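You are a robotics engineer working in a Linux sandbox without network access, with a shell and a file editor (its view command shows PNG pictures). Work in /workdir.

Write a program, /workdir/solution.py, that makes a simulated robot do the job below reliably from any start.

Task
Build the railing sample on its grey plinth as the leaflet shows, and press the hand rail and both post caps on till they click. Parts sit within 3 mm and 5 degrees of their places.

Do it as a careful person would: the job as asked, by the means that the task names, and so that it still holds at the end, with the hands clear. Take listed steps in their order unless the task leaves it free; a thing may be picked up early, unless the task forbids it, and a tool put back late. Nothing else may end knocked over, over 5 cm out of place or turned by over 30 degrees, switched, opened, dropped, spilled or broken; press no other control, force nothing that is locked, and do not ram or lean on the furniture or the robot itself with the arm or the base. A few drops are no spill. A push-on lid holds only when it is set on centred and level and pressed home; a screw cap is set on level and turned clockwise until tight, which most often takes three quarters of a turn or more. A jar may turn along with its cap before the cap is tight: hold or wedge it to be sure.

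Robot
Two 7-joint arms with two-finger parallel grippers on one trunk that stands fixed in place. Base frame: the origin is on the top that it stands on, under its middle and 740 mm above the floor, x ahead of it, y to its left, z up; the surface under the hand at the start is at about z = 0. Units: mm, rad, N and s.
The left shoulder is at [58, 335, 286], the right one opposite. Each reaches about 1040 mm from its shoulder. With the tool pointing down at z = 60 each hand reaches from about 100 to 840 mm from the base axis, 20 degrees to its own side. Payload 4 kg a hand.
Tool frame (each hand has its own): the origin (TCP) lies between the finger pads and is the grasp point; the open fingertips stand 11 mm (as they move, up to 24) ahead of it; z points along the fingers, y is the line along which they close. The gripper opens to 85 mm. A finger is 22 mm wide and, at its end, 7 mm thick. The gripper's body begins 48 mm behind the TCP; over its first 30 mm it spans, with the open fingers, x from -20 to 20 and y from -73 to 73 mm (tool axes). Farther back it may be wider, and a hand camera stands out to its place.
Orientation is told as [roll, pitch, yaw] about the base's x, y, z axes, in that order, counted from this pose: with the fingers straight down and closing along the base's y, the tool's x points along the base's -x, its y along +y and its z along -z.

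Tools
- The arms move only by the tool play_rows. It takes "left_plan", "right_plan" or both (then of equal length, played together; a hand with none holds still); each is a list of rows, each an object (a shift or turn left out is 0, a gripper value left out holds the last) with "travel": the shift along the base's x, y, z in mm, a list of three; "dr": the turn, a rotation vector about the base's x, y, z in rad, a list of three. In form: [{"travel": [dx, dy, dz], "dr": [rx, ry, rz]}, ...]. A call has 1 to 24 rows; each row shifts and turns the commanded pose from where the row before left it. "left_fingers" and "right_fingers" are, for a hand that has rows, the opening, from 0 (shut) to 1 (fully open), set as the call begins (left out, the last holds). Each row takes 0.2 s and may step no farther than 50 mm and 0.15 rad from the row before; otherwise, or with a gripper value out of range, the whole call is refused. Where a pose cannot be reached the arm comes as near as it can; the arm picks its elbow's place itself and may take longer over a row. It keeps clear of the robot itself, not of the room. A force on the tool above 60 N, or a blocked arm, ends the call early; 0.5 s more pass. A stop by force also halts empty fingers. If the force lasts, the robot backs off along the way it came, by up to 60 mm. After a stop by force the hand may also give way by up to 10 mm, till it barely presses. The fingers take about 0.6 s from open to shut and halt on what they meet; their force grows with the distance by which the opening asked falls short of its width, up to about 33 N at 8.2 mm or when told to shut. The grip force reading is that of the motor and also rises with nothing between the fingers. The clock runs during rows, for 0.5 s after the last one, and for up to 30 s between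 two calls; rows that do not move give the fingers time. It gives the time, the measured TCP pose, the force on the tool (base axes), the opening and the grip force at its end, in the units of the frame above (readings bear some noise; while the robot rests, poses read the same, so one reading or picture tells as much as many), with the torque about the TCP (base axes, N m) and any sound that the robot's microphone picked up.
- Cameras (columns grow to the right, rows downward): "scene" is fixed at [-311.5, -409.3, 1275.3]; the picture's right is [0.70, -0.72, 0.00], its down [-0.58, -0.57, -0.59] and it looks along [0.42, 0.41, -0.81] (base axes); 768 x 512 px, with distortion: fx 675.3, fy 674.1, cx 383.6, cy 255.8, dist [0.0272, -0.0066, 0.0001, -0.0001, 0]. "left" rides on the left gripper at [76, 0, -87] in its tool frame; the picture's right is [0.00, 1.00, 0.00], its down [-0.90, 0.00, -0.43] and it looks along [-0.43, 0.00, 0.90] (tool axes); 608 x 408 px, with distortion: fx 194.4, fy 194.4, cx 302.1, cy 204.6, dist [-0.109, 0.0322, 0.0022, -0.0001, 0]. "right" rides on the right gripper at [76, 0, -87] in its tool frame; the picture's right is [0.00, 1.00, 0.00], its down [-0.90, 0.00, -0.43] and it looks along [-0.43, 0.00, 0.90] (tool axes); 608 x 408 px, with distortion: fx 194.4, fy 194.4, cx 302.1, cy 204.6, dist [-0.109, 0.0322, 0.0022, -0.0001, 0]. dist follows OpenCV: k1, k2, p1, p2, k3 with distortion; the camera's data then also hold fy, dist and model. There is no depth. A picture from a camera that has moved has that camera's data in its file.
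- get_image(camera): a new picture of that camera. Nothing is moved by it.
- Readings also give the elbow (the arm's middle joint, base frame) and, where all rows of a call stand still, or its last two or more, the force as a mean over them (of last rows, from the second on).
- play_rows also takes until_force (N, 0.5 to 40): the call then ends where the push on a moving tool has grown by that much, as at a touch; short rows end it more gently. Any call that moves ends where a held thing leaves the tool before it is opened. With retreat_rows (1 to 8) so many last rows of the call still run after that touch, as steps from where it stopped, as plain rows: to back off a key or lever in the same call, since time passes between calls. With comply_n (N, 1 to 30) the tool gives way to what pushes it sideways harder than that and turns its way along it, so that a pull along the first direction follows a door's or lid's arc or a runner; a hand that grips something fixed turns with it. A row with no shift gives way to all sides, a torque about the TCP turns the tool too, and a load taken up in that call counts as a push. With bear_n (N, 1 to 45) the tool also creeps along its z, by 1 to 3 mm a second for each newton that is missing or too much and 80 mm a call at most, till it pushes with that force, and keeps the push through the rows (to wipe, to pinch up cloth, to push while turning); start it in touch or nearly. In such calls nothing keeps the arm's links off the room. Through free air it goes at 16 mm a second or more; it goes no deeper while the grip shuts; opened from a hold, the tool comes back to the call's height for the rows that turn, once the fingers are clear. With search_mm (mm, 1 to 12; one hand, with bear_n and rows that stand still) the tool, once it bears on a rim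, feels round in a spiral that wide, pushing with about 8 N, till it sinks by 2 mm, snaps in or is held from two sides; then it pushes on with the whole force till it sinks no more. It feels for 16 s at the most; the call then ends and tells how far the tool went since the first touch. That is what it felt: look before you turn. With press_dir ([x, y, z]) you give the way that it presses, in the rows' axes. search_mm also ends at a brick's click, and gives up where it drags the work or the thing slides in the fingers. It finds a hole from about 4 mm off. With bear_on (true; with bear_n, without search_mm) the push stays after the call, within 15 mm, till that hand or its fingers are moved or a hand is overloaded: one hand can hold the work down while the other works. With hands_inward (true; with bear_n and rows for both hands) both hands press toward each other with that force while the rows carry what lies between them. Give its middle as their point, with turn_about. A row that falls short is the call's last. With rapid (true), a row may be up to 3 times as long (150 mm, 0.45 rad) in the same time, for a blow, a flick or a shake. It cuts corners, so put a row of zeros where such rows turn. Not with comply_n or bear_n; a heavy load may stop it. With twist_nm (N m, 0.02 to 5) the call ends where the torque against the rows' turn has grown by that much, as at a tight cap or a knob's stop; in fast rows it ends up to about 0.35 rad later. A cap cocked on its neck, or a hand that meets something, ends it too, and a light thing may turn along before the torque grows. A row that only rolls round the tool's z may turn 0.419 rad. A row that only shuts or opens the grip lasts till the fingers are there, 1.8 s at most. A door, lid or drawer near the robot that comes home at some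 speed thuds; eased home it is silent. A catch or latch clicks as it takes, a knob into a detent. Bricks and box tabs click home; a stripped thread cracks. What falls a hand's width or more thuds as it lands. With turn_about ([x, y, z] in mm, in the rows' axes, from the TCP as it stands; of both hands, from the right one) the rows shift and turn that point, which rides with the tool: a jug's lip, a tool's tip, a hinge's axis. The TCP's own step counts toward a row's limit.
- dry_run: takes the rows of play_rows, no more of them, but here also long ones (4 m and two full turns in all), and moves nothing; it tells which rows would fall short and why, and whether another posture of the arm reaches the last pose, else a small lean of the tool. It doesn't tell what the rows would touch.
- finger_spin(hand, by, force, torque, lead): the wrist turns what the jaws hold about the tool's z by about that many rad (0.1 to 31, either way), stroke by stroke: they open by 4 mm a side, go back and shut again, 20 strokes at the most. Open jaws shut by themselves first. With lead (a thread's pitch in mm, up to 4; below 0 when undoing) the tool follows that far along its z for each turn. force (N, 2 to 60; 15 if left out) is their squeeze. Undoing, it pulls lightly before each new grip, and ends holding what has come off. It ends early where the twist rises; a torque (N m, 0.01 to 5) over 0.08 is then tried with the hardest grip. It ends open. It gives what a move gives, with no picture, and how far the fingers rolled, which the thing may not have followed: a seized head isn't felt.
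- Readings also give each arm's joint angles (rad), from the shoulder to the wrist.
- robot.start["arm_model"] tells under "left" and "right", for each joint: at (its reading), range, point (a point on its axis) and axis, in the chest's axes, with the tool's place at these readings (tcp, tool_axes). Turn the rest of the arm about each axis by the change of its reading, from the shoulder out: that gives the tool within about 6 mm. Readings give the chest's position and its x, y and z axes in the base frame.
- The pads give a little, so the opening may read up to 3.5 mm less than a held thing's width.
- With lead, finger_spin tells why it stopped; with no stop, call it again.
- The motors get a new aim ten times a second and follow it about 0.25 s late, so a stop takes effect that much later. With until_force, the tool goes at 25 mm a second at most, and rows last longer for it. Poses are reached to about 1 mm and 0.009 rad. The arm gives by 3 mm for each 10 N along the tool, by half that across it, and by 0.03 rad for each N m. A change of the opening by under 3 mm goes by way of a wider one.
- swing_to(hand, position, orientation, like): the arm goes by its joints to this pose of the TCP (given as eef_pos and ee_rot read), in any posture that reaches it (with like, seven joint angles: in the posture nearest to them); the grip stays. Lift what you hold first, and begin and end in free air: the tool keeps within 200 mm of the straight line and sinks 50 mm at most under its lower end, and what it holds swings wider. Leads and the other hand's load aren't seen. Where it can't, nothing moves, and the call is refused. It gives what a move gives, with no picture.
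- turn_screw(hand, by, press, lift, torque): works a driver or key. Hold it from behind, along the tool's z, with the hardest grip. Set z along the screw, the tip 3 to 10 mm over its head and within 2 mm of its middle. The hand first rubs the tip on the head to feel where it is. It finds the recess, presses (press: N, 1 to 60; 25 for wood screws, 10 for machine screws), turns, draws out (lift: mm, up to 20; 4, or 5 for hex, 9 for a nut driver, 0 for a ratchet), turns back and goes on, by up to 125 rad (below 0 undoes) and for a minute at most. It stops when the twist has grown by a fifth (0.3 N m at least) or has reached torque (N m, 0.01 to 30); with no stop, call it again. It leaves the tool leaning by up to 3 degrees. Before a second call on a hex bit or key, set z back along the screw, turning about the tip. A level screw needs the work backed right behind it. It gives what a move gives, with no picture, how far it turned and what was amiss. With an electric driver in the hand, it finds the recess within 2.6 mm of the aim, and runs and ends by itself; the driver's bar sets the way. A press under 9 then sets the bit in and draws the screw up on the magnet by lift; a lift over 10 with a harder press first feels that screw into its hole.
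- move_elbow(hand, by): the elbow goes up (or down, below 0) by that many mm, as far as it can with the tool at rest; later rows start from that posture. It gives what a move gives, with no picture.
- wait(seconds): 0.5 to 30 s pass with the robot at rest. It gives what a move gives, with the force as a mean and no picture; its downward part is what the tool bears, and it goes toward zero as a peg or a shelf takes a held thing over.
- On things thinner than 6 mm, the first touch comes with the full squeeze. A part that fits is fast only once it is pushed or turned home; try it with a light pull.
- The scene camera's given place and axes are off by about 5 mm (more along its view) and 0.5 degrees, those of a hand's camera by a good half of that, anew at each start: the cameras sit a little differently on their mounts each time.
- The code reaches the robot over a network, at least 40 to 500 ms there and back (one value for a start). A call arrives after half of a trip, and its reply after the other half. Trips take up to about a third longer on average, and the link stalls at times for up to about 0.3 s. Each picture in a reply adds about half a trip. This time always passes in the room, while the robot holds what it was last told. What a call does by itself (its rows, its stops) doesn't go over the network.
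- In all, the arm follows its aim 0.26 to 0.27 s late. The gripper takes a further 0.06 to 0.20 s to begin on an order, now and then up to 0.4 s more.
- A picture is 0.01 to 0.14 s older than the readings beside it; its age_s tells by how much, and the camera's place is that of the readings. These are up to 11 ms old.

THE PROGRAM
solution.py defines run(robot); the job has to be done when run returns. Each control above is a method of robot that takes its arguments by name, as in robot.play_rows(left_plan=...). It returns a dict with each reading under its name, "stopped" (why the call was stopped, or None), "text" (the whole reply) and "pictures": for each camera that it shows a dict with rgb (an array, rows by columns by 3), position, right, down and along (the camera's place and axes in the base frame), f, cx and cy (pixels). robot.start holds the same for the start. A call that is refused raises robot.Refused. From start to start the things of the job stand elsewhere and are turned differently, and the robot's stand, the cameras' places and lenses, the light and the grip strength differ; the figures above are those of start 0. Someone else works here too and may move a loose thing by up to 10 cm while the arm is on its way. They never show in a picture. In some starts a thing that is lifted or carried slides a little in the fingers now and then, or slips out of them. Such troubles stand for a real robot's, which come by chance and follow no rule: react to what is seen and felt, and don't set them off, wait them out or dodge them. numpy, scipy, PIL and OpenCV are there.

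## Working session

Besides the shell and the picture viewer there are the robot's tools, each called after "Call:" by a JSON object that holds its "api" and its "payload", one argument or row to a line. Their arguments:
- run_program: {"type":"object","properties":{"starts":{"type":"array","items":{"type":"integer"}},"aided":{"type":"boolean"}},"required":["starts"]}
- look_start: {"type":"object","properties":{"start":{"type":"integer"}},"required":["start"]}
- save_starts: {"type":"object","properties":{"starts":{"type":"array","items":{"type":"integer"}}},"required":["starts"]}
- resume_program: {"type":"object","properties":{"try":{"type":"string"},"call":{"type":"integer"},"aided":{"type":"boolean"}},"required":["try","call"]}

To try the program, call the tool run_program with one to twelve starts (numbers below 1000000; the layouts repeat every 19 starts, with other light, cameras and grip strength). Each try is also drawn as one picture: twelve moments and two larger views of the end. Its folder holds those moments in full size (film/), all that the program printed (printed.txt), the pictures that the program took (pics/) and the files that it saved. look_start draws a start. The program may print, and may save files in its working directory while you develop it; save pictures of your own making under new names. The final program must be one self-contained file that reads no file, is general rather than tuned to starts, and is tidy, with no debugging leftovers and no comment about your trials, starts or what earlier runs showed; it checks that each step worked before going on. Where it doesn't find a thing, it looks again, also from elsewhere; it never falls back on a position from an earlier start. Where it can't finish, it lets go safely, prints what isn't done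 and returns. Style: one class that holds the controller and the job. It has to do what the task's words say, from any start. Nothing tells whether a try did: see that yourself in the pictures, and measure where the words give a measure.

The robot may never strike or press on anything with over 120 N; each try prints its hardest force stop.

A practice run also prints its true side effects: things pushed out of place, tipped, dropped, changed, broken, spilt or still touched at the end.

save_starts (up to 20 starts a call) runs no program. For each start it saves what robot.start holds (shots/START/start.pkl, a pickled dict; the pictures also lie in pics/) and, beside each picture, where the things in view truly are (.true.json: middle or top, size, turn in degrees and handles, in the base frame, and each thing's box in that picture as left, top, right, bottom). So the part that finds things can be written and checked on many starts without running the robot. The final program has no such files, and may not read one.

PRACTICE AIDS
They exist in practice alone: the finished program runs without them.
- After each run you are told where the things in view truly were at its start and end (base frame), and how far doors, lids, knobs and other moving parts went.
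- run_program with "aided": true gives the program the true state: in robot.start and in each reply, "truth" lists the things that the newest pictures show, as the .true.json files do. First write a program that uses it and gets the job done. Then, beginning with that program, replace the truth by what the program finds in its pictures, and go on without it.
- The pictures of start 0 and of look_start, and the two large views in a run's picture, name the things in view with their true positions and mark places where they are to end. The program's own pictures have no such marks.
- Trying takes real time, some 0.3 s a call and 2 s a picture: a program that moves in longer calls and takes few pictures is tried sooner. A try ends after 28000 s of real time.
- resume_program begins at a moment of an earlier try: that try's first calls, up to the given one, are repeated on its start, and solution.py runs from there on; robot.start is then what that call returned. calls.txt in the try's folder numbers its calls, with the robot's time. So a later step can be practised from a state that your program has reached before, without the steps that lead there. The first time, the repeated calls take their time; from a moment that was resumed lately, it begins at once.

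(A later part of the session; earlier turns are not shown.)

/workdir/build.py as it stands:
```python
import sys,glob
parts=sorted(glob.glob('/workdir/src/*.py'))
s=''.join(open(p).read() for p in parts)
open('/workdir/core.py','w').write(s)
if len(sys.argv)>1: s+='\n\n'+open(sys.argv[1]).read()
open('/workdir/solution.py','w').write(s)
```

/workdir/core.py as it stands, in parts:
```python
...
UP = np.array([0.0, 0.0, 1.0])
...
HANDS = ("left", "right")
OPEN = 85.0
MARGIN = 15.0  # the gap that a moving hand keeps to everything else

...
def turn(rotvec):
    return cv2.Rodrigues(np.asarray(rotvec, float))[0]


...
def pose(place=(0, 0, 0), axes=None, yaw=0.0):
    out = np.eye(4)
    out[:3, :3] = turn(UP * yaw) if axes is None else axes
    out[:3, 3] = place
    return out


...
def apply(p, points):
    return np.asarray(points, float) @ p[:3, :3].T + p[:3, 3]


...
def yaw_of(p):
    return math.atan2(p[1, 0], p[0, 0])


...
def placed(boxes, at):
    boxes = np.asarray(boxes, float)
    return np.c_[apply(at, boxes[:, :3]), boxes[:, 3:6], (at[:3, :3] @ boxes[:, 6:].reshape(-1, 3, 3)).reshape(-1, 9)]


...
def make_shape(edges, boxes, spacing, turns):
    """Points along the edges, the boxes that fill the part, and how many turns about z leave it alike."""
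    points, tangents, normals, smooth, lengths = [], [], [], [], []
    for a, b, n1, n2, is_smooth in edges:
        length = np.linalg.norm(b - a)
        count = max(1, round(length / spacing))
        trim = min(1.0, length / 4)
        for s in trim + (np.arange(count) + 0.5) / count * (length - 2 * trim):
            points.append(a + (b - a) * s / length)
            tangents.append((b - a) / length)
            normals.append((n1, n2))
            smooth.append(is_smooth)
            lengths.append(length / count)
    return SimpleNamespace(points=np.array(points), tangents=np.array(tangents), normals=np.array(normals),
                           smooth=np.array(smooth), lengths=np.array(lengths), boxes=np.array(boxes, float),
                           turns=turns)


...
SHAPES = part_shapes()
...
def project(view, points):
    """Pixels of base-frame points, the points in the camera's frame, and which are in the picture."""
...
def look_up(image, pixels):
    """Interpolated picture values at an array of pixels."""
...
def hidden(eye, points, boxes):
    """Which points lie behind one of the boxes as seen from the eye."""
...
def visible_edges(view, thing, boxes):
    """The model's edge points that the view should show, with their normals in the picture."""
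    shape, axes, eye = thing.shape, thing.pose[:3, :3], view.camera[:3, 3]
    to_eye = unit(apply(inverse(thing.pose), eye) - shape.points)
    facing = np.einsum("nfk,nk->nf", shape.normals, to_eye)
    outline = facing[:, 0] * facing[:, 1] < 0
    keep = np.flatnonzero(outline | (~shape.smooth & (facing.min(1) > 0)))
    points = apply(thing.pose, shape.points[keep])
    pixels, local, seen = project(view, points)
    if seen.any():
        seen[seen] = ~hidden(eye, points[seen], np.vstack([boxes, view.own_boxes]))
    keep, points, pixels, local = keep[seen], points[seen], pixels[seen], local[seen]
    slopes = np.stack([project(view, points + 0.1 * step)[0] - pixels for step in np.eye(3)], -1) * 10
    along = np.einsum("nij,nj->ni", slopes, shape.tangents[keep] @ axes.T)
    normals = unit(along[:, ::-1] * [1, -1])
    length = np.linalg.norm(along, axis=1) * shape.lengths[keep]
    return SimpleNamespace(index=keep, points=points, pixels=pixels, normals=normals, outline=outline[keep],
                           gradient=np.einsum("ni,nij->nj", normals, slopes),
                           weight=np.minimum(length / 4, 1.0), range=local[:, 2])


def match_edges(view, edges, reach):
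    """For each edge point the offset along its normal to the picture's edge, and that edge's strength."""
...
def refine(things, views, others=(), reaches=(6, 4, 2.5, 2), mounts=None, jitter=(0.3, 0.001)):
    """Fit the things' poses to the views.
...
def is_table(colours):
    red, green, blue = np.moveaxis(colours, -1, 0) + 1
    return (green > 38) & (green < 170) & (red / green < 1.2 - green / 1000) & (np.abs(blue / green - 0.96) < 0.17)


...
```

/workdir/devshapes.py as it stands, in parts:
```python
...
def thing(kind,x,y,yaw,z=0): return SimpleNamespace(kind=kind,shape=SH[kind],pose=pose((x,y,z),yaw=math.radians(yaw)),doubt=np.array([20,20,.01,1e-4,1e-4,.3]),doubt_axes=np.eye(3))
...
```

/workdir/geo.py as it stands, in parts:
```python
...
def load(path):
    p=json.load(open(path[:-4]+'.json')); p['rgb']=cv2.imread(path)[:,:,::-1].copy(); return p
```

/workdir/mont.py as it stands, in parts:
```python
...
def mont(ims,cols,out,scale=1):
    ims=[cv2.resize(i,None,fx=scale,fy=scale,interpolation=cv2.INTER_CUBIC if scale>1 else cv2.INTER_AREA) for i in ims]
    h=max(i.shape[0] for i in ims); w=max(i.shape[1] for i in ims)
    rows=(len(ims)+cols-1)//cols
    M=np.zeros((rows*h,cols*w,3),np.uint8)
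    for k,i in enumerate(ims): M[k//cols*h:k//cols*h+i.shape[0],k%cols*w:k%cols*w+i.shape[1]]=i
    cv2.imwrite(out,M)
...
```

View /workdir/v/m.png

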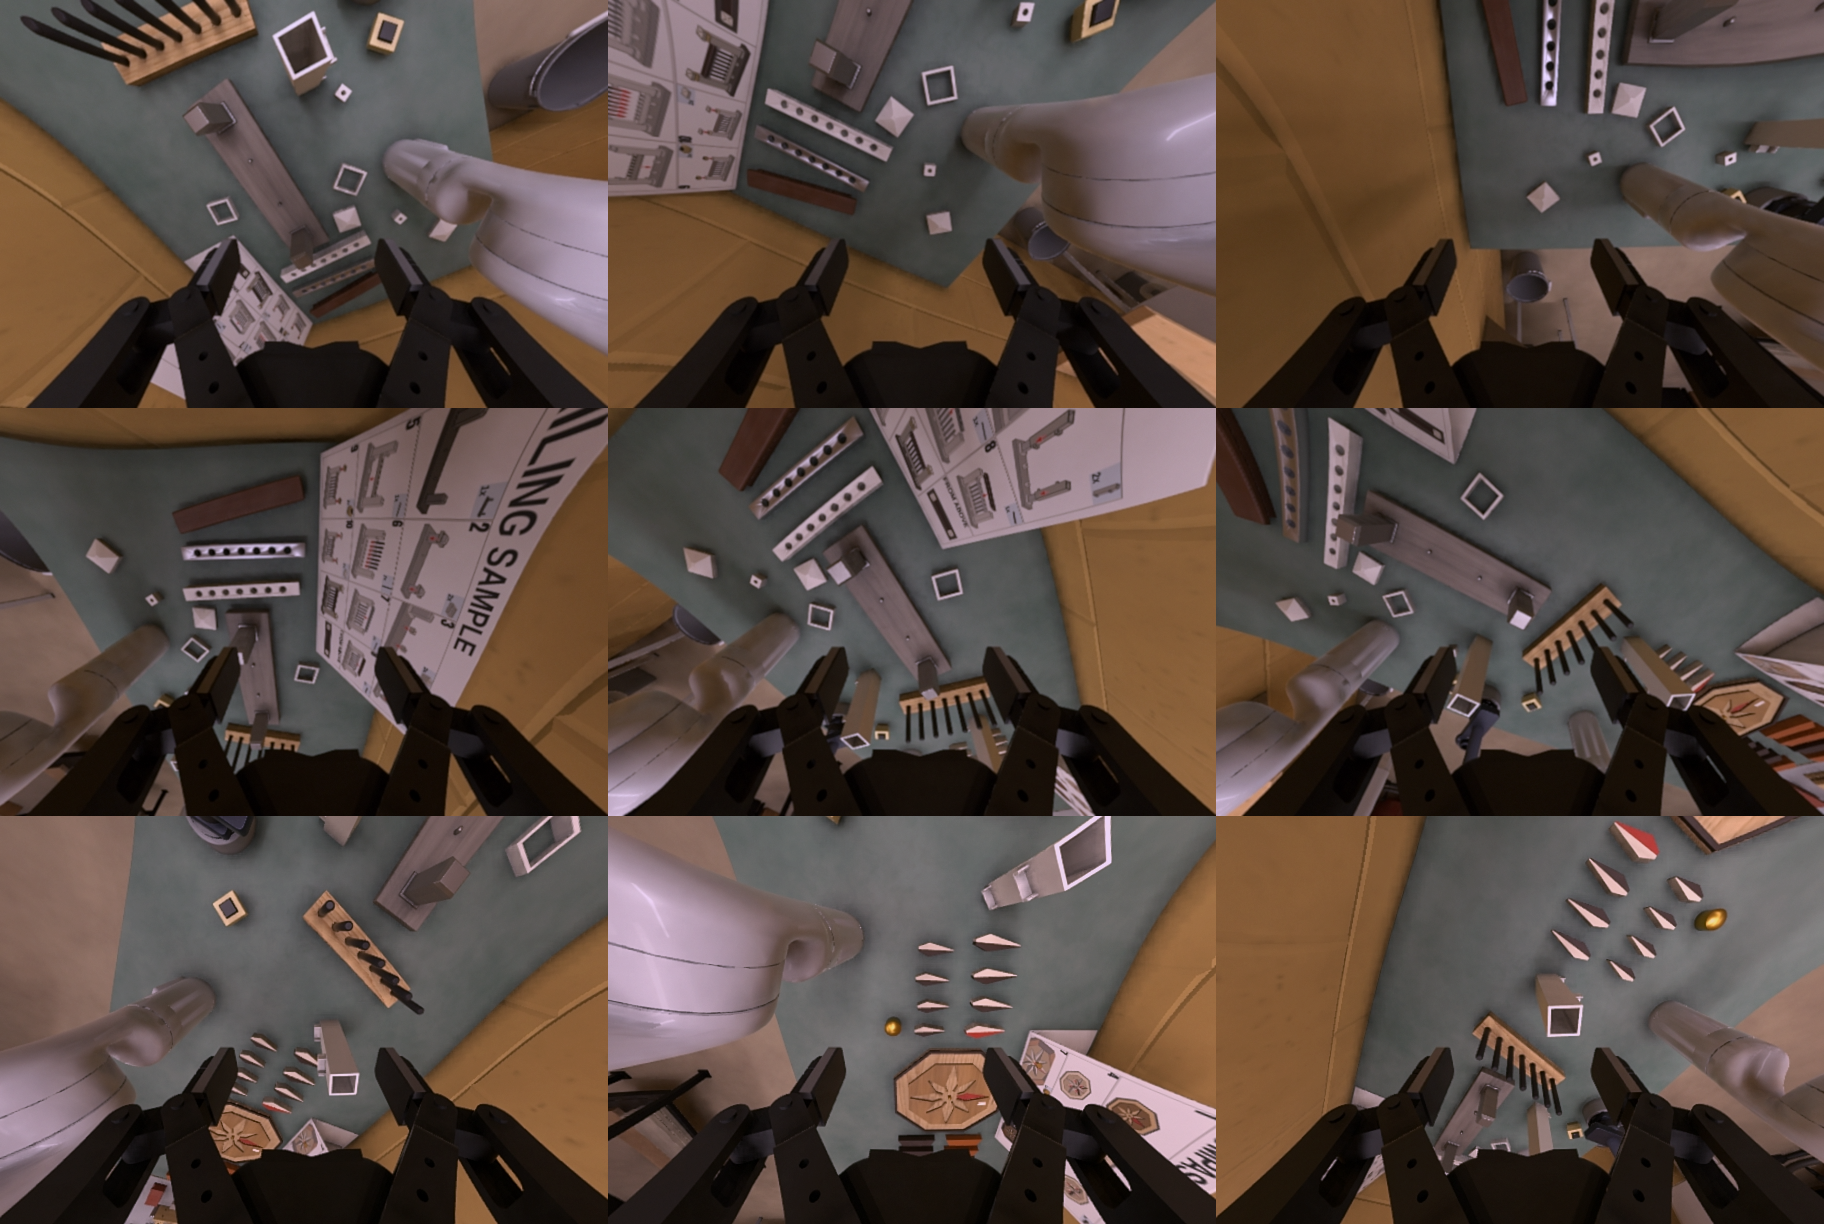

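```bash
cd /workdir && cat >> src/d_find.py <<'E'


def plan_view(view, area, z):
    """The picture as it lies on the level plane at height z, and how sharply it shows each cell."""
    x0, y0, rows, columns = area
    coarse = (np.mgrid[0:rows // 4, 0:columns // 4].transpose(1, 2, 0) * 4 + 1.5) * CELL + (x0, y0)
    points = np.dstack([coarse, np.full(coarse.shape[:2], z)])
    pixels, local, inside = project(view, points)
    distance = np.linalg.norm(local, axis=-1)
    sharpness = (view.focal[0] / distance) ** 2 * np.maximum(view.camera[2, 3] - z, 0) / distance
    weight = inside * np.minimum(sharpness, 1) ** 2 * (look_up(view.open, pixels) > 0.9)
    grid = cv2.resize(pixels.astype(np.float32), (columns, rows))
    weight = cv2.resize(cv2.erode(weight.astype(np.float32), np.ones((2, 2))), (columns, rows))
    return cv2.remap(view.image, grid, None, cv2.INTER_LINEAR), weight


def edge_map(views, area, z):
    """Edges that the views agree on at height z, as the cosine and sine of twice their normal's bearing."""
    total, weights = np.zeros((2, *area[2:]), np.float32), 1e-4
    for view in views:
        image, weight = plan_view(view, area, z)
        gx, gy = (cv2.Sobel(image, cv2.CV_32F, dx, 1 - dx, scale=1 / (8 * CELL)) for dx in (0, 1))
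        xx, yy, xy = (cv2.transform(product, np.ones((1, 3))) for product in (gx * gx, gy * gy, gx * gy))
        total += np.array([xx - yy, 2 * xy]) * (weight / (xx + yy + 20))
        weights = weights + weight
    return np.array([cv2.GaussianBlur(part / weights, (0, 0), 0.7) for part in total])


def top_edges(shape, rest):
    """Some points on the edges that show from above when the part lies like this, and the edges' bearings."""
    points, tangents = apply(rest, shape.points), shape.tangents @ rest[:3, :3].T
    facing = (shape.normals @ rest[:3, :3].T)[..., 2]
    keep = np.where(shape.smooth, facing[:, 0] * facing[:, 1] < 0, facing.max(1) > 0.3) & (np.abs(tangents[:, 2]) < 0.9)
    keep &= ~hidden(UP * 5000, points, placed(shape.boxes, rest))
    keep = np.flatnonzero(keep)
    reach = np.cumsum(shape.lengths[keep])
    keep = keep[np.unique(np.searchsorted(reach, (np.arange(56) + 0.5) / 56 * reach[-1]))]
    return points[keep], np.arctan2(tangents[keep, 1], tangents[keep, 0]) + math.pi / 2


def likely_poses(shape, rest, edges_at, area, free, count):
    """The poses on the table at which the part's top edges match the edge maps best."""
    points, bearings = top_edges(shape, rest)
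    radius = np.linalg.norm(points[:, :2], axis=1).max()
    pad = int(radius / CELL) + 2
    levels = np.round(points[:, 2] / 3).astype(int) * 3
    maps = {z: np.pad(edges_at(z), ((0, 0), (pad, pad), (pad, pad))) for z in set(levels)}
    x0, y0, rows, columns = area
    best, best_yaw = np.zeros((2, rows, columns), np.float32)
    period = 2 * math.pi / (shape.turns if rest[2, 2] > 0.9 else 1)
    for yaw in np.linspace(0, period, int(period * radius / 5) + 2, endpoint=False):
        cells = np.round((points @ turn(UP * yaw).T)[:, :2] / CELL).astype(int) + pad
        score = np.zeros((rows, columns), np.float32)
        for (i, j), z, bearing in zip(cells, levels, 2 * (bearings + yaw)):
            for part, factor in zip(maps[z], (math.cos(bearing), math.sin(bearing))):
                cv2.scaleAdd(part[i:i + rows, j:j + columns], factor / len(points), score, score)
        best_yaw[score > best] = yaw
        np.maximum(best, score, best)
    best *= free
    peaks = np.argwhere((best == ndimage.maximum_filter(best, 9)) & (best > 0.1))
    peaks = sorted(peaks, key=lambda cell: -best[tuple(cell)])[:count]
    return [pose((x0 + i * CELL, y0 + j * CELL, 0), yaw=best_yaw[i, j]) @ rest for i, j in peaks]


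def evidence(thing, views, others):
    """How well the pictures bear a pose out.

    Gives the share of the edges that are there, the share of the body through which the table shows,
    the body's colour, and how much of the part could be seen.
    """
    boxes = np.vstack([placed(t.shape.boxes, t.pose) for t in (thing, *others)])
    inner = apply(thing.pose, thing.shape.inner)
    found, seen, colours, trust = 0.0, 1e-6, [np.zeros((1, 3))], [np.full(1, 1e-9)]
    for view in views:
        edges = visible_edges(view, thing, boxes)
        if len(edges.points) < 4:
            continue
        offset, strength = match_edges(view, edges, 3)
        weight = edges.weight * np.where(edges.outline, 1, 0.5) * (view.focal[0] / edges.range).clip(0, 1)
        found += weight @ (np.exp(-(offset / 1.3) ** 2) * np.clip(strength / 6 - 0.3, 0, 1))
        seen += weight.sum()
        pixels, local, shown = project(view, inner)
        if shown.any():
            around = np.vstack([boxes[len(thing.shape.boxes):], view.own_boxes])
            shown[shown] = ~hidden(view.camera[:3, 3], inner[shown], around)
            colours.append(look_up(view.image, pixels[shown]))
            trust.append((view.focal[0] / local[shown, 2]).clip(0, 1) ** 2)
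    colours, trust = np.vstack(colours), np.concatenate(trust)
    return SimpleNamespace(support=found / seen, gaps=np.average(is_table(colours), weights=trust),
                           colour=np.average(colours, axis=0, weights=trust) + 1, seen=seen)
E
python - <<'E'
p='/workdir/src/b_shapes.py'; s=open(p).read()
s=s.replace('''    return SimpleNamespace(points=np.array(points), tangents=np.array(tangents), normals=np.array(normals),
                           smooth=np.array(smooth), lengths=np.array(lengths), boxes=np.array(boxes, float),
                           turns=turns)
''','''    boxes = np.array(boxes, float)
    corners = np.array(list(itertools.product((-0.5, 0.5), repeat=3)))
    inner = np.vstack([box[:3] + corners * box[3:6] @ box[6:].reshape(3, 3).T for box in boxes])
    return SimpleNamespace(points=np.array(points), tangents=np.array(tangents), normals=np.array(normals),
                           smooth=np.array(smooth), lengths=np.array(lengths), boxes=boxes, inner=inner, turns=turns)
''')
open(p,'w').write(s)
p='/workdir/src/a_head.py'; s=open(p).read()
s=s.replace("MARGIN = 15.0","CELL = 2.5  # the grid on which the table is searched\nMARGIN = 15.0")
open(p,'w').write(s)
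p='/workdir/src/c_vision.py'; s=open(p).read()
s=s.replace('''        seen[seen] = ~hidden(eye, points[seen], np.vstack([boxes, view.own_boxes]))''','''        seen[seen] = ~hidden(eye, points[seen], np.vstack([boxes, view.own_boxes]))''')
open(p,'w').write(s)
E
python build.py; cat > dv.py <<'E'
from core import *
import pickle,sys,time,json,functools
from mont import mont
np.set_printoptions(precision=2,suppress=True,linewidth=200)
def openmask(v):
    h,w=v.image.shape[:2]
    px=np.mgrid[0:h:6,0:w:6][::-1].reshape(2,-1).T.astype(np.float64)+2.5
    K=np.array([[v.focal[0],0,v.centre[0]],[0,v.focal[1],v.centre[1]],[0,0,1]])
    n=cv2.undistortPoints(px[:,None],K,v.dist)[:,0]
    far=apply(v.camera,np.c_[n,np.ones(len(n))]*3000)
    m=~hidden(v.camera[:3,3],far,v.own_boxes)
    return cv2.resize(m.reshape(len(range(0,h,6)),-1).astype(np.float32),(w,h))
def loadv(n,run='007'):
    V,fx,fy=pickle.load(open(f'runs/{run}_start{n}/views.pkl','rb'))
    for v in V:
        im=v.image.astype(np.float32); v.image=im*(100/np.median(im[is_table(im)],0)).astype(np.float32); v.open=openmask(v)
    return V,fx,fy
def mk(kind,p): return SimpleNamespace(kind=kind,shape=SHAPES[kind],pose=p,doubt=np.array([20,20,.01,1e-4,1e-4,.3]),doubt_axes=np.eye(3))
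def draw(view,things,sc=1,crop=None):
    im=cv2.resize(view.image[:,:,::-1].clip(0,255).astype(np.uint8),None,fx=sc,fy=sc,interpolation=cv2.INTER_CUBIC)
    boxes=np.vstack([placed(t.shape.boxes,t.pose) for t in things])
    for t in things:
        e=visible_edges(view,t,boxes)
        for u in e.pixels: cv2.circle(im,tuple(((u+.5)*sc*16-8).astype(int)),12,(0,0,255),-1,cv2.LINE_AA,4)
    if crop: im=im[crop[1]*sc:crop[3]*sc,crop[0]*sc:crop[2]*sc]
    return im
E
cat > t7.py <<'E'
from dv import *
V,fx,fy=loadv(int(sys.argv[1])); V=[v for v in V if v.hand in HANDS]
area=(-60,fy-1200,4*int((fx+60)/10),480)
t0=time.time()
E=functools.lru_cache(None)(lambda z:edge_map(V,area,z))
ims=[]
for z in (18,27,189):
    e=E(z); ims.append(np.dstack([np.hypot(*e)*255]*3).astype(np.uint8))
c=sum(i*w[...,None] for i,w in (plan_view(v,area,20) for v in V))/(sum(plan_view(v,area,20)[1] for v in V)[...,None]+1e-6)
mont([i[::-1,::-1] for i in ims+[c[...,::-1].clip(0,255).astype(np.uint8)]],2,'v/m.png',1.5)
print(time.time()-t0)
for kind in list(SHAPES)[:-1]:
    t0=time.time(); P=likely_poses(SHAPES[kind],np.eye(4),E,area,1,4); t1=time.time()
    print(kind,round(t1-t0,1))
    for p in P:
        t=mk(kind,p); refine([t],V); e=evidence(t,V,[])
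        print('   ',p[:2,3],t.pose[:2,3],round(math.degrees(yaw_of(t.pose))),f'{e.support:.2f} {e.gaps:.2f}',e.colour.round(),round(e.seen))
E
python t7.py 0
```

```text
1.0980031490325928
plinth 2.7
    [337.5 217.5] [337.61 217.99] 90 0.51 0.00 [129. 108. 111.] 1152
    [337.5 285. ] [337.12 285.02] 90 0.34 0.20 [110.  93.  95.] 1202
    [337.5 247.5] [337.27 248.05] 90 0.37 0.11 [113.  95.  96.] 1182
    [450. 290.] [449.96 289.98] 90 0.26 0.73 [109. 104. 106.] 1074
leaflet 8.2
    [575. 515.] [576.38 516.01] 0 0.47 0.00 [180. 153. 161.] 194
    [365.  232.5] [364.66 232.39] 0 0.31 0.60 [114. 105. 106.] 359
    [582.5 405. ] [581.8  405.19] 0 0.38 0.00 [191. 164. 176.] 229
    [280.  492.5] [280.02 491.94] -90 0.33 0.70 [109. 103. 104.] 244
rack 0.8
    [340.  512.5] [340.   512.29] 2 0.43 0.90 [84. 81. 83.] 408
    [330. 480.] [330.43 480.1 ] 4 0.36 0.34 [104.  90.  91.] 415
    [325. -70.] [325.49 -70.5 ] 167 0.58 0.00 [151. 109.  85.] 278
    [332.5 457.5] [333.28 457.32] 4 0.35 0.36 [118. 104. 108.] 416
sleeve 0.6
    [167.5  90. ] [168.26  89.48] 87 0.55 0.23 [111.  93.  84.] 253
    [ 365. -250.] [ 363.98 -250.63] -57 0.39 0.22 [127. 108. 101.] 368
    [512.5 517.5] [512.46 517.87] 76 0.38 0.04 [164. 137. 142.] 286
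    [622.5 357.5] [622.74 357.83] -96 0.37 0.00 [170. 143. 150.] 177
bottom rail 0.8
    [330. 470.] [330.73 470.  ] 3 0.50 0.00 [154. 130. 136.] 518
    [300.  467.5] [300.22 467.64] 3 0.44 0.00 [157. 133. 139.] 517
    [360. 470.] [360.61 470.46] 3 0.47 0.00 [154. 130. 136.] 505
    [270. 465.] [270.1 465.4] 3 0.37 0.00 [191. 164. 174.] 509
top rail 0.9
    [330.  467.5] [329.78 468.31] 2 0.52 0.00 [155. 131. 137.] 498
    [342.5 552.5] [343.53 552.98] 0 0.55 0.13 [106.  91.  98.] 496
    [360. 470.] [360.31 470.04] 2 0.50 0.00 [157. 133. 139.] 487
    [300.  467.5] [299.13 467.39] 2 0.48 0.00 [154. 130. 135.] 498
hand rail 0.7
    [335. 515.] [335.99 515.  ] 0 0.42 0.97 [83. 82. 83.] 456
    [332.5 472.5] [333.05 472.53] 4 0.43 0.01 [164. 139. 146.] 460
    [340.  557.5] [339.01 557.71] 2 0.40 0.17 [106.  91.  94.] 449
    [342.5 637.5] [342.05 636.82] 13 0.46 0.00 [83. 51. 43.] 365
light 0.1
    [  67.5 -117.5] [  66.42 -117.45] 58 0.58 0.03 [148. 124. 116.] 55
    [17.5 97.5] [16.54 98.31] 47 0.49 0.00 [146. 117. 103.] 122
    [180. 305.] [180.23 305.52] 42 0.50 0.77 [100.  94.  98.] 213
    [475. 225.] [475.22 224.89] 81 0.44 0.65 [90. 84. 85.] 205
cap 0.5
    [ 22.5 547.5] [ 23.31 547.66] 42 0.53 0.00 [221. 186. 193.] 95
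    [225. 395.] [225.44 394.95] 83 0.42 0.00 [236. 202. 216.] 180
    [472.5 227.5] [472.67 227.48] 76 0.52 0.85 [75. 72. 72.] 163
    [175. 305.] [175.09 304.54] 41 0.49 0.77 [91. 85. 87.] 175
skirt 0.1
    [180. 305.] [180.01 304.57] 42 0.55 0.13 [163. 144. 153.] 252
    [475.  227.5] [476.53 227.57] 77 0.57 0.11 [163. 142. 151.] 231
    [ 27.5 547.5] [ 27.32 547.83] 42 0.34 0.08 [162. 137. 138.] 135
    [  62.5 -120. ] [  63.12 -120.43] 57 0.37 0.54 [126. 112. 103.] 77
block 0.1
    [117.5 145. ] [116.6  145.15] 29 0.41 0.05 [159. 134. 135.] 63
    [115.  447.5] [115.39 447.68] 13 0.46 0.06 [177. 152. 159.] 59
    [  60. -120.] [  58.98 -120.07] 56 0.66 0.00 [116.  98.  99.] 19
    [425.  472.5] [425.98 470.66] 1 0.43 0.00 [172. 147. 155.] 80
```

View /workdir/v/m.png

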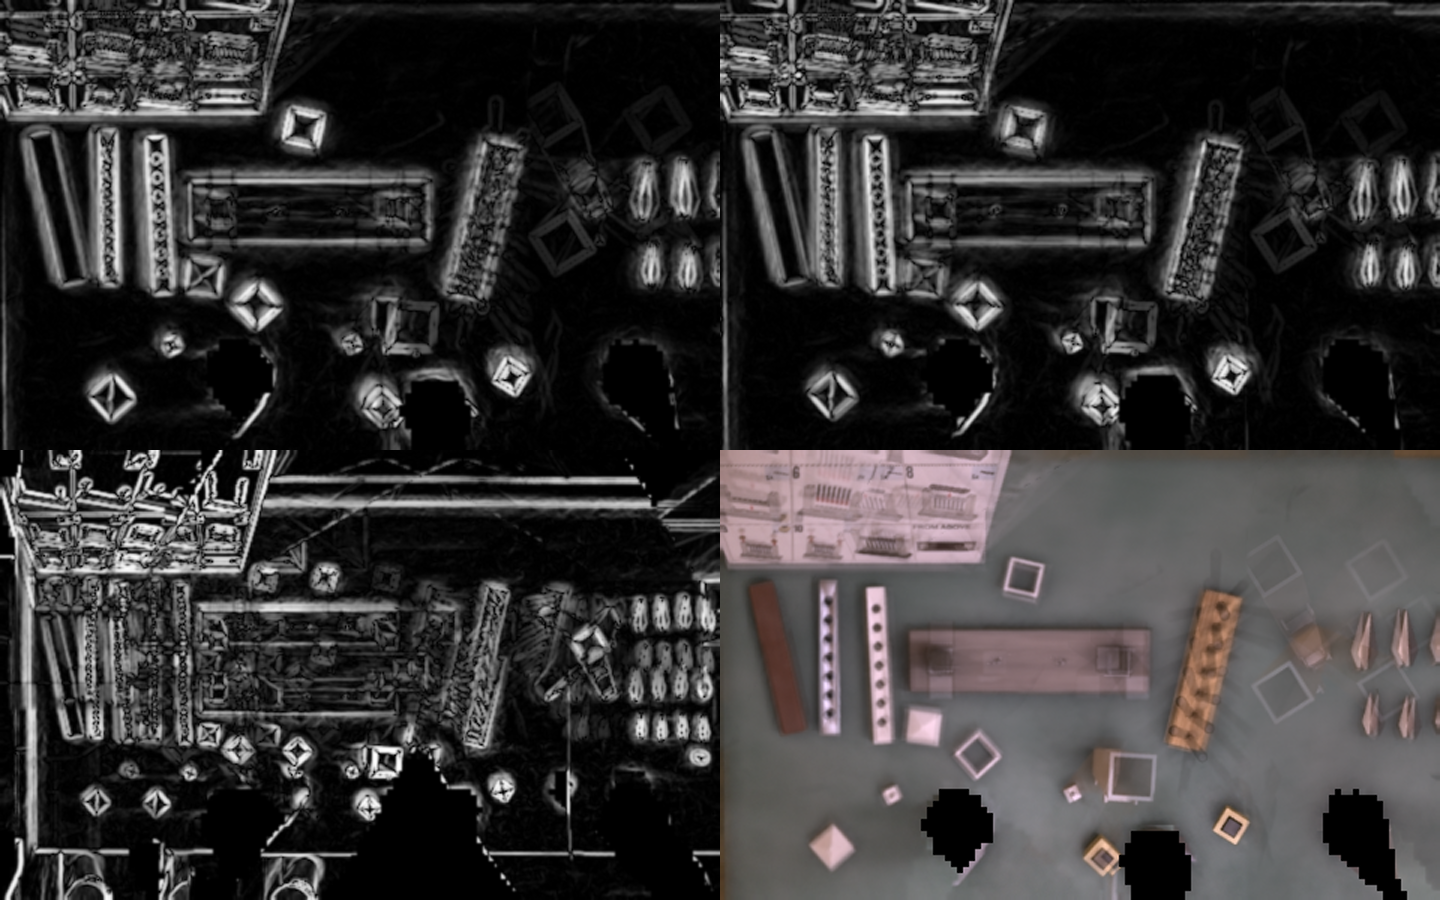

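```bash
cd /workdir && python - <<'E'
p='/workdir/src/d_find.py'; s=open(p).read()
a=s.index('def edge_map'); b=s.index('def evidence')
s=s[:a]+'''def plan_maps(views, area, z):
    """What the views agree on at height z: edges (cosine and sine of twice their bearing), and bare table."""
    total, weights = np.zeros((3, *area[2:]), np.float32), 1e-4
    for view in views:
        image, weight = plan_view(view, area, z)
        gx, gy = (cv2.Sobel(image, cv2.CV_32F, dx, 1 - dx, scale=1 / (8 * CELL)) for dx in (0, 1))
        xx, yy, xy = (cv2.transform(product, np.ones((1, 3))) for product in (gx * gx, gy * gy, gx * gy))
        scale = 1 / (cv2.dilate(xx + yy, np.ones((3, 3))) + 15)
        total += np.array([(xx - yy) * scale, 2 * xy * scale, is_table(image)]) * weight
        weights = weights + weight
    return np.array([cv2.GaussianBlur(part / weights, (0, 0), 0.7) for part in total])


def evenly(points, count):
    return points[np.unique(np.linspace(0, len(points) - 1, count).astype(int))]


def template(shape, rest):
    """Points on the edges that show from above with their bearings, points in the body, and points round it."""
    points, tangents, boxes = apply(rest, shape.points), shape.tangents @ rest[:3, :3].T, placed(shape.boxes, rest)
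    facing = (shape.normals @ rest[:3, :3].T)[..., 2]
    keep = np.where(shape.smooth, facing[:, 0] * facing[:, 1] < 0, facing.max(1) > 0.3) & (np.abs(tangents[:, 2]) < 0.9)
    keep &= ~hidden(UP * 5000, points, boxes)
    edges = np.c_[points, np.arctan2(tangents[:, 1], tangents[:, 0]) + math.pi / 2][keep]
    low = points[points[:, 2] < 25, :2]
    half, middle = np.ptp(low, axis=0) / 2 + 7, (low.max(0) + low.min(0)) / 2
    steps = np.linspace(-0.8, 0.8, 5)
    ring = np.array([point for s in steps for e in (-1, 1) for point in ((s, e), (e, s))]) * half + middle
    return evenly(edges, 60), evenly(apply(rest, shape.inner), 21), np.c_[ring, np.zeros(len(ring))]


def likely_poses(shape, rest, maps_at, area, free, yaws, count):
    """The poses on the table, with a yaw in the given range, that match the plan maps best."""
    edges, body, ring = template(shape, rest)
    points = np.vstack([edges[:, :3], body, ring])
    levels = np.where(points[:, 2] < 45, np.round(points[:, 2] / 4.5) * 4.5, np.round(points[:, 2] / 9) * 9)
    radius = np.linalg.norm(points[:, :2], axis=1).max()
    pad = int(radius / CELL) + 2
    maps = {z: np.pad(maps_at(z), ((0, 0), (pad, pad), (pad, pad))) for z in set(levels)}
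    x0, y0, rows, columns = area
    best, best_yaw = np.zeros((2, rows, columns), np.float32)
    for yaw in np.linspace(*yaws, int((yaws[1] - yaws[0]) * radius / 5) + 2, endpoint=False):
        factors = np.zeros((len(points), 3))
        bearings = 2 * (edges[:, 3] + yaw)
        factors[:len(edges), :2] = np.c_[np.cos(bearings), np.sin(bearings)] / len(edges)
        factors[len(edges):, 2] = [-1 / len(body)] * len(body) + [0.4 / len(ring)] * len(ring)
        cells = np.round((points @ turn(UP * yaw).T)[:, :2] / CELL).astype(int) + pad
        score = np.zeros((rows, columns), np.float32)
        for n, channel in zip(*np.nonzero(factors)):
            i, j = cells[n]
            cv2.scaleAdd(maps[levels[n]][channel, i:i + rows, j:j + columns], factors[n, channel], score, score)
        best_yaw[score > best] = yaw
        np.maximum(best, score, best)
    best *= free
    peaks = np.argwhere((best == ndimage.maximum_filter(best, 9)) & (best > 0.1))
    peaks = sorted(peaks, key=lambda cell: -best[tuple(cell)])[:count]
    return [(best[i, j], pose((x0 + i * CELL, y0 + j * CELL, 0), yaw=best_yaw[i, j]) @ rest) for i, j in peaks]


'''+s[b:]
open(p,'w').write(s)
E
python build.py; cat > t7.py <<'E'
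from dv import *
V,fx,fy=loadv(int(sys.argv[1])); V=[v for v in V if v.hand in HANDS]
area=(-60,fy-1200,4*int((fx+60)/10),480)
def cands(kind,E,n=4):
    sh=SHAPES[kind]
    return likely_poses(sh,np.eye(4),E,area,1,(-.5,.5) if kind=='leaflet' else (0,math.pi/2) if kind=='sleeve' else (0,2*math.pi/sh.turns),n)
E=functools.lru_cache(None)(lambda z:plan_maps(V,area,z))
t=mk('plinth',cands('plinth',E)[0][1]); M={h:np.eye(4) for h in HANDS}
refine([t],V,reaches=(10,8,6,4,3,2),mounts=M); print([(M[h][:3,3],Rotation.from_matrix(M[h][:3,:3]).as_rotvec()*1000) for h in HANDS])
E=functools.lru_cache(None)(lambda z:plan_maps(V,area,z))
for kind in list(SHAPES)[:-1]:
    t0=time.time(); P=cands(kind,E,3 if kind in('plinth','leaflet','rack') else 4); t1=time.time()
    print(kind,round(t1-t0,1))
    for sc,p in P:
        t=mk(kind,p); refine([t],V); e=evidence(t,V,[])
        print(f'   {sc:.2f}',t.pose[:2,3].round(),round(math.degrees(yaw_of(t.pose))),f'{e.support:.2f} {e.gaps:.2f}',e.colour.round(),round(e.seen))
E
python t7.py 0
```

```text
[(array([-1.87, -0.26,  0.25]), array([-4.89, -4.32,  3.81])), (array([-2.99,  3.61,  0.71]), array([ 0.31,  5.79, -2.48]))]
plinth 4.9
   0.58 [337. 218.] 90 0.66 0.00 [128. 107. 111.] 1140
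   0.28 [548. 495.] 90 0.45 0.00 [170. 143. 150.] 768
   0.26 [540. 465.] 95 0.32 0.01 [173. 146. 152.] 797
leaflet 3.4
   0.62 [573. 509.] 0 0.80 0.00 [185. 157. 164.] 199
   0.54 [544. 517.] 0 0.26 0.00 [186. 157. 164.] 209
   0.45 [573. 402.] 0 0.55 0.00 [196. 169. 181.] 236
rack 1.4
   0.69 [340. 641.] 12 0.49 0.00 [82. 51. 43.] 320
   0.51 [330. 470.] 2 0.36 0.00 [164. 140. 147.] 415
   0.49 [322. -68.] 167 0.56 0.00 [145. 105.  81.] 279
sleeve 0.8
   0.54 [171.  88.] 86 0.68 0.20 [115.  96.  87.] 246
   0.42 [ 363. -250.] 32 0.49 0.15 [125. 104.  96.] 378
   0.35 [510. 513.] 80 0.40 0.03 [166. 140. 145.] 287
   0.34 [510. 580.] 79 0.34 0.02 [166. 138. 142.] 251
bottom rail 1.1
   0.77 [330. 469.] 2 0.71 0.00 [156. 132. 138.] 514
   0.69 [360. 470.] 2 0.64 0.00 [155. 132. 138.] 501
   0.67 [299. 468.] 2 0.61 0.00 [156. 132. 138.] 513
   0.61 [345. 470.] 2 0.59 0.00 [206. 176. 187.] 507
top rail 1.3
   0.67 [342. 551.] 0 0.71 0.14 [107.  94. 101.] 494
   0.56 [330. 467.] 2 0.41 0.00 [158. 134. 140.] 497
   0.56 [327. 551.] 0 0.57 0.11 [162. 141. 154.] 503
   0.56 [311. 551.] 0 0.61 0.12 [110.  96. 104.] 511
hand rail 1.2
   0.71 [341. 637.] 12 0.58 0.00 [82. 50. 42.] 367
   0.64 [332. 474.] 2 0.49 0.00 [153. 129. 133.] 458
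   0.59 [308. 472.] 2 0.44 0.00 [169. 144. 149.] 462
   0.58 [342. 556.] 0 0.40 0.10 [108.  91.  94.] 448
light 0.4
   0.74 [  67. -122.] 58 0.68 0.00 [142. 117. 109.] 48
   0.64 [20. 99.] 48 0.63 0.00 [145. 117. 105.] 109
   0.44 [451. 663.] 8 0.29 0.12 [79. 53. 44.] 118
   0.43 [223. 468.] 5 0.36 0.04 [183. 156. 164.] 231
cap 0.2
   0.73 [228. 397.] 83 0.65 0.00 [232. 199. 212.] 180
   0.67 [ 23. 552.] 41 0.72 0.00 [216. 182. 187.] 95
   0.47 [  55. -125.] 62 0.30 0.09 [119.  99.  93.] 55
   0.43 [442. 664.] 13 0.40 0.00 [80. 49. 40.] 98
skirt 0.2
   0.72 [474. 229.] 77 0.73 0.06 [158. 137. 145.] 229
   0.72 [181. 306.] 42 0.71 0.04 [164. 142. 151.] 251
   0.64 [ 26. 550.] 41 0.40 0.04 [165. 139. 140.] 135
   0.64 [228. 396.] 84 0.41 0.05 [184. 159. 168.] 260
block 0.1
   0.66 [114. 451.] 26 0.72 0.00 [177. 150. 157.] 56
   0.60 [119. 146.] 26 0.54 0.00 [174. 146. 149.] 59
   0.38 [ 49. 547.] 39 0.35 0.00 [180. 152. 155.] 49
   0.37 [226. 548.] 0 0.43 0.11 [186. 163. 181.] 93
```

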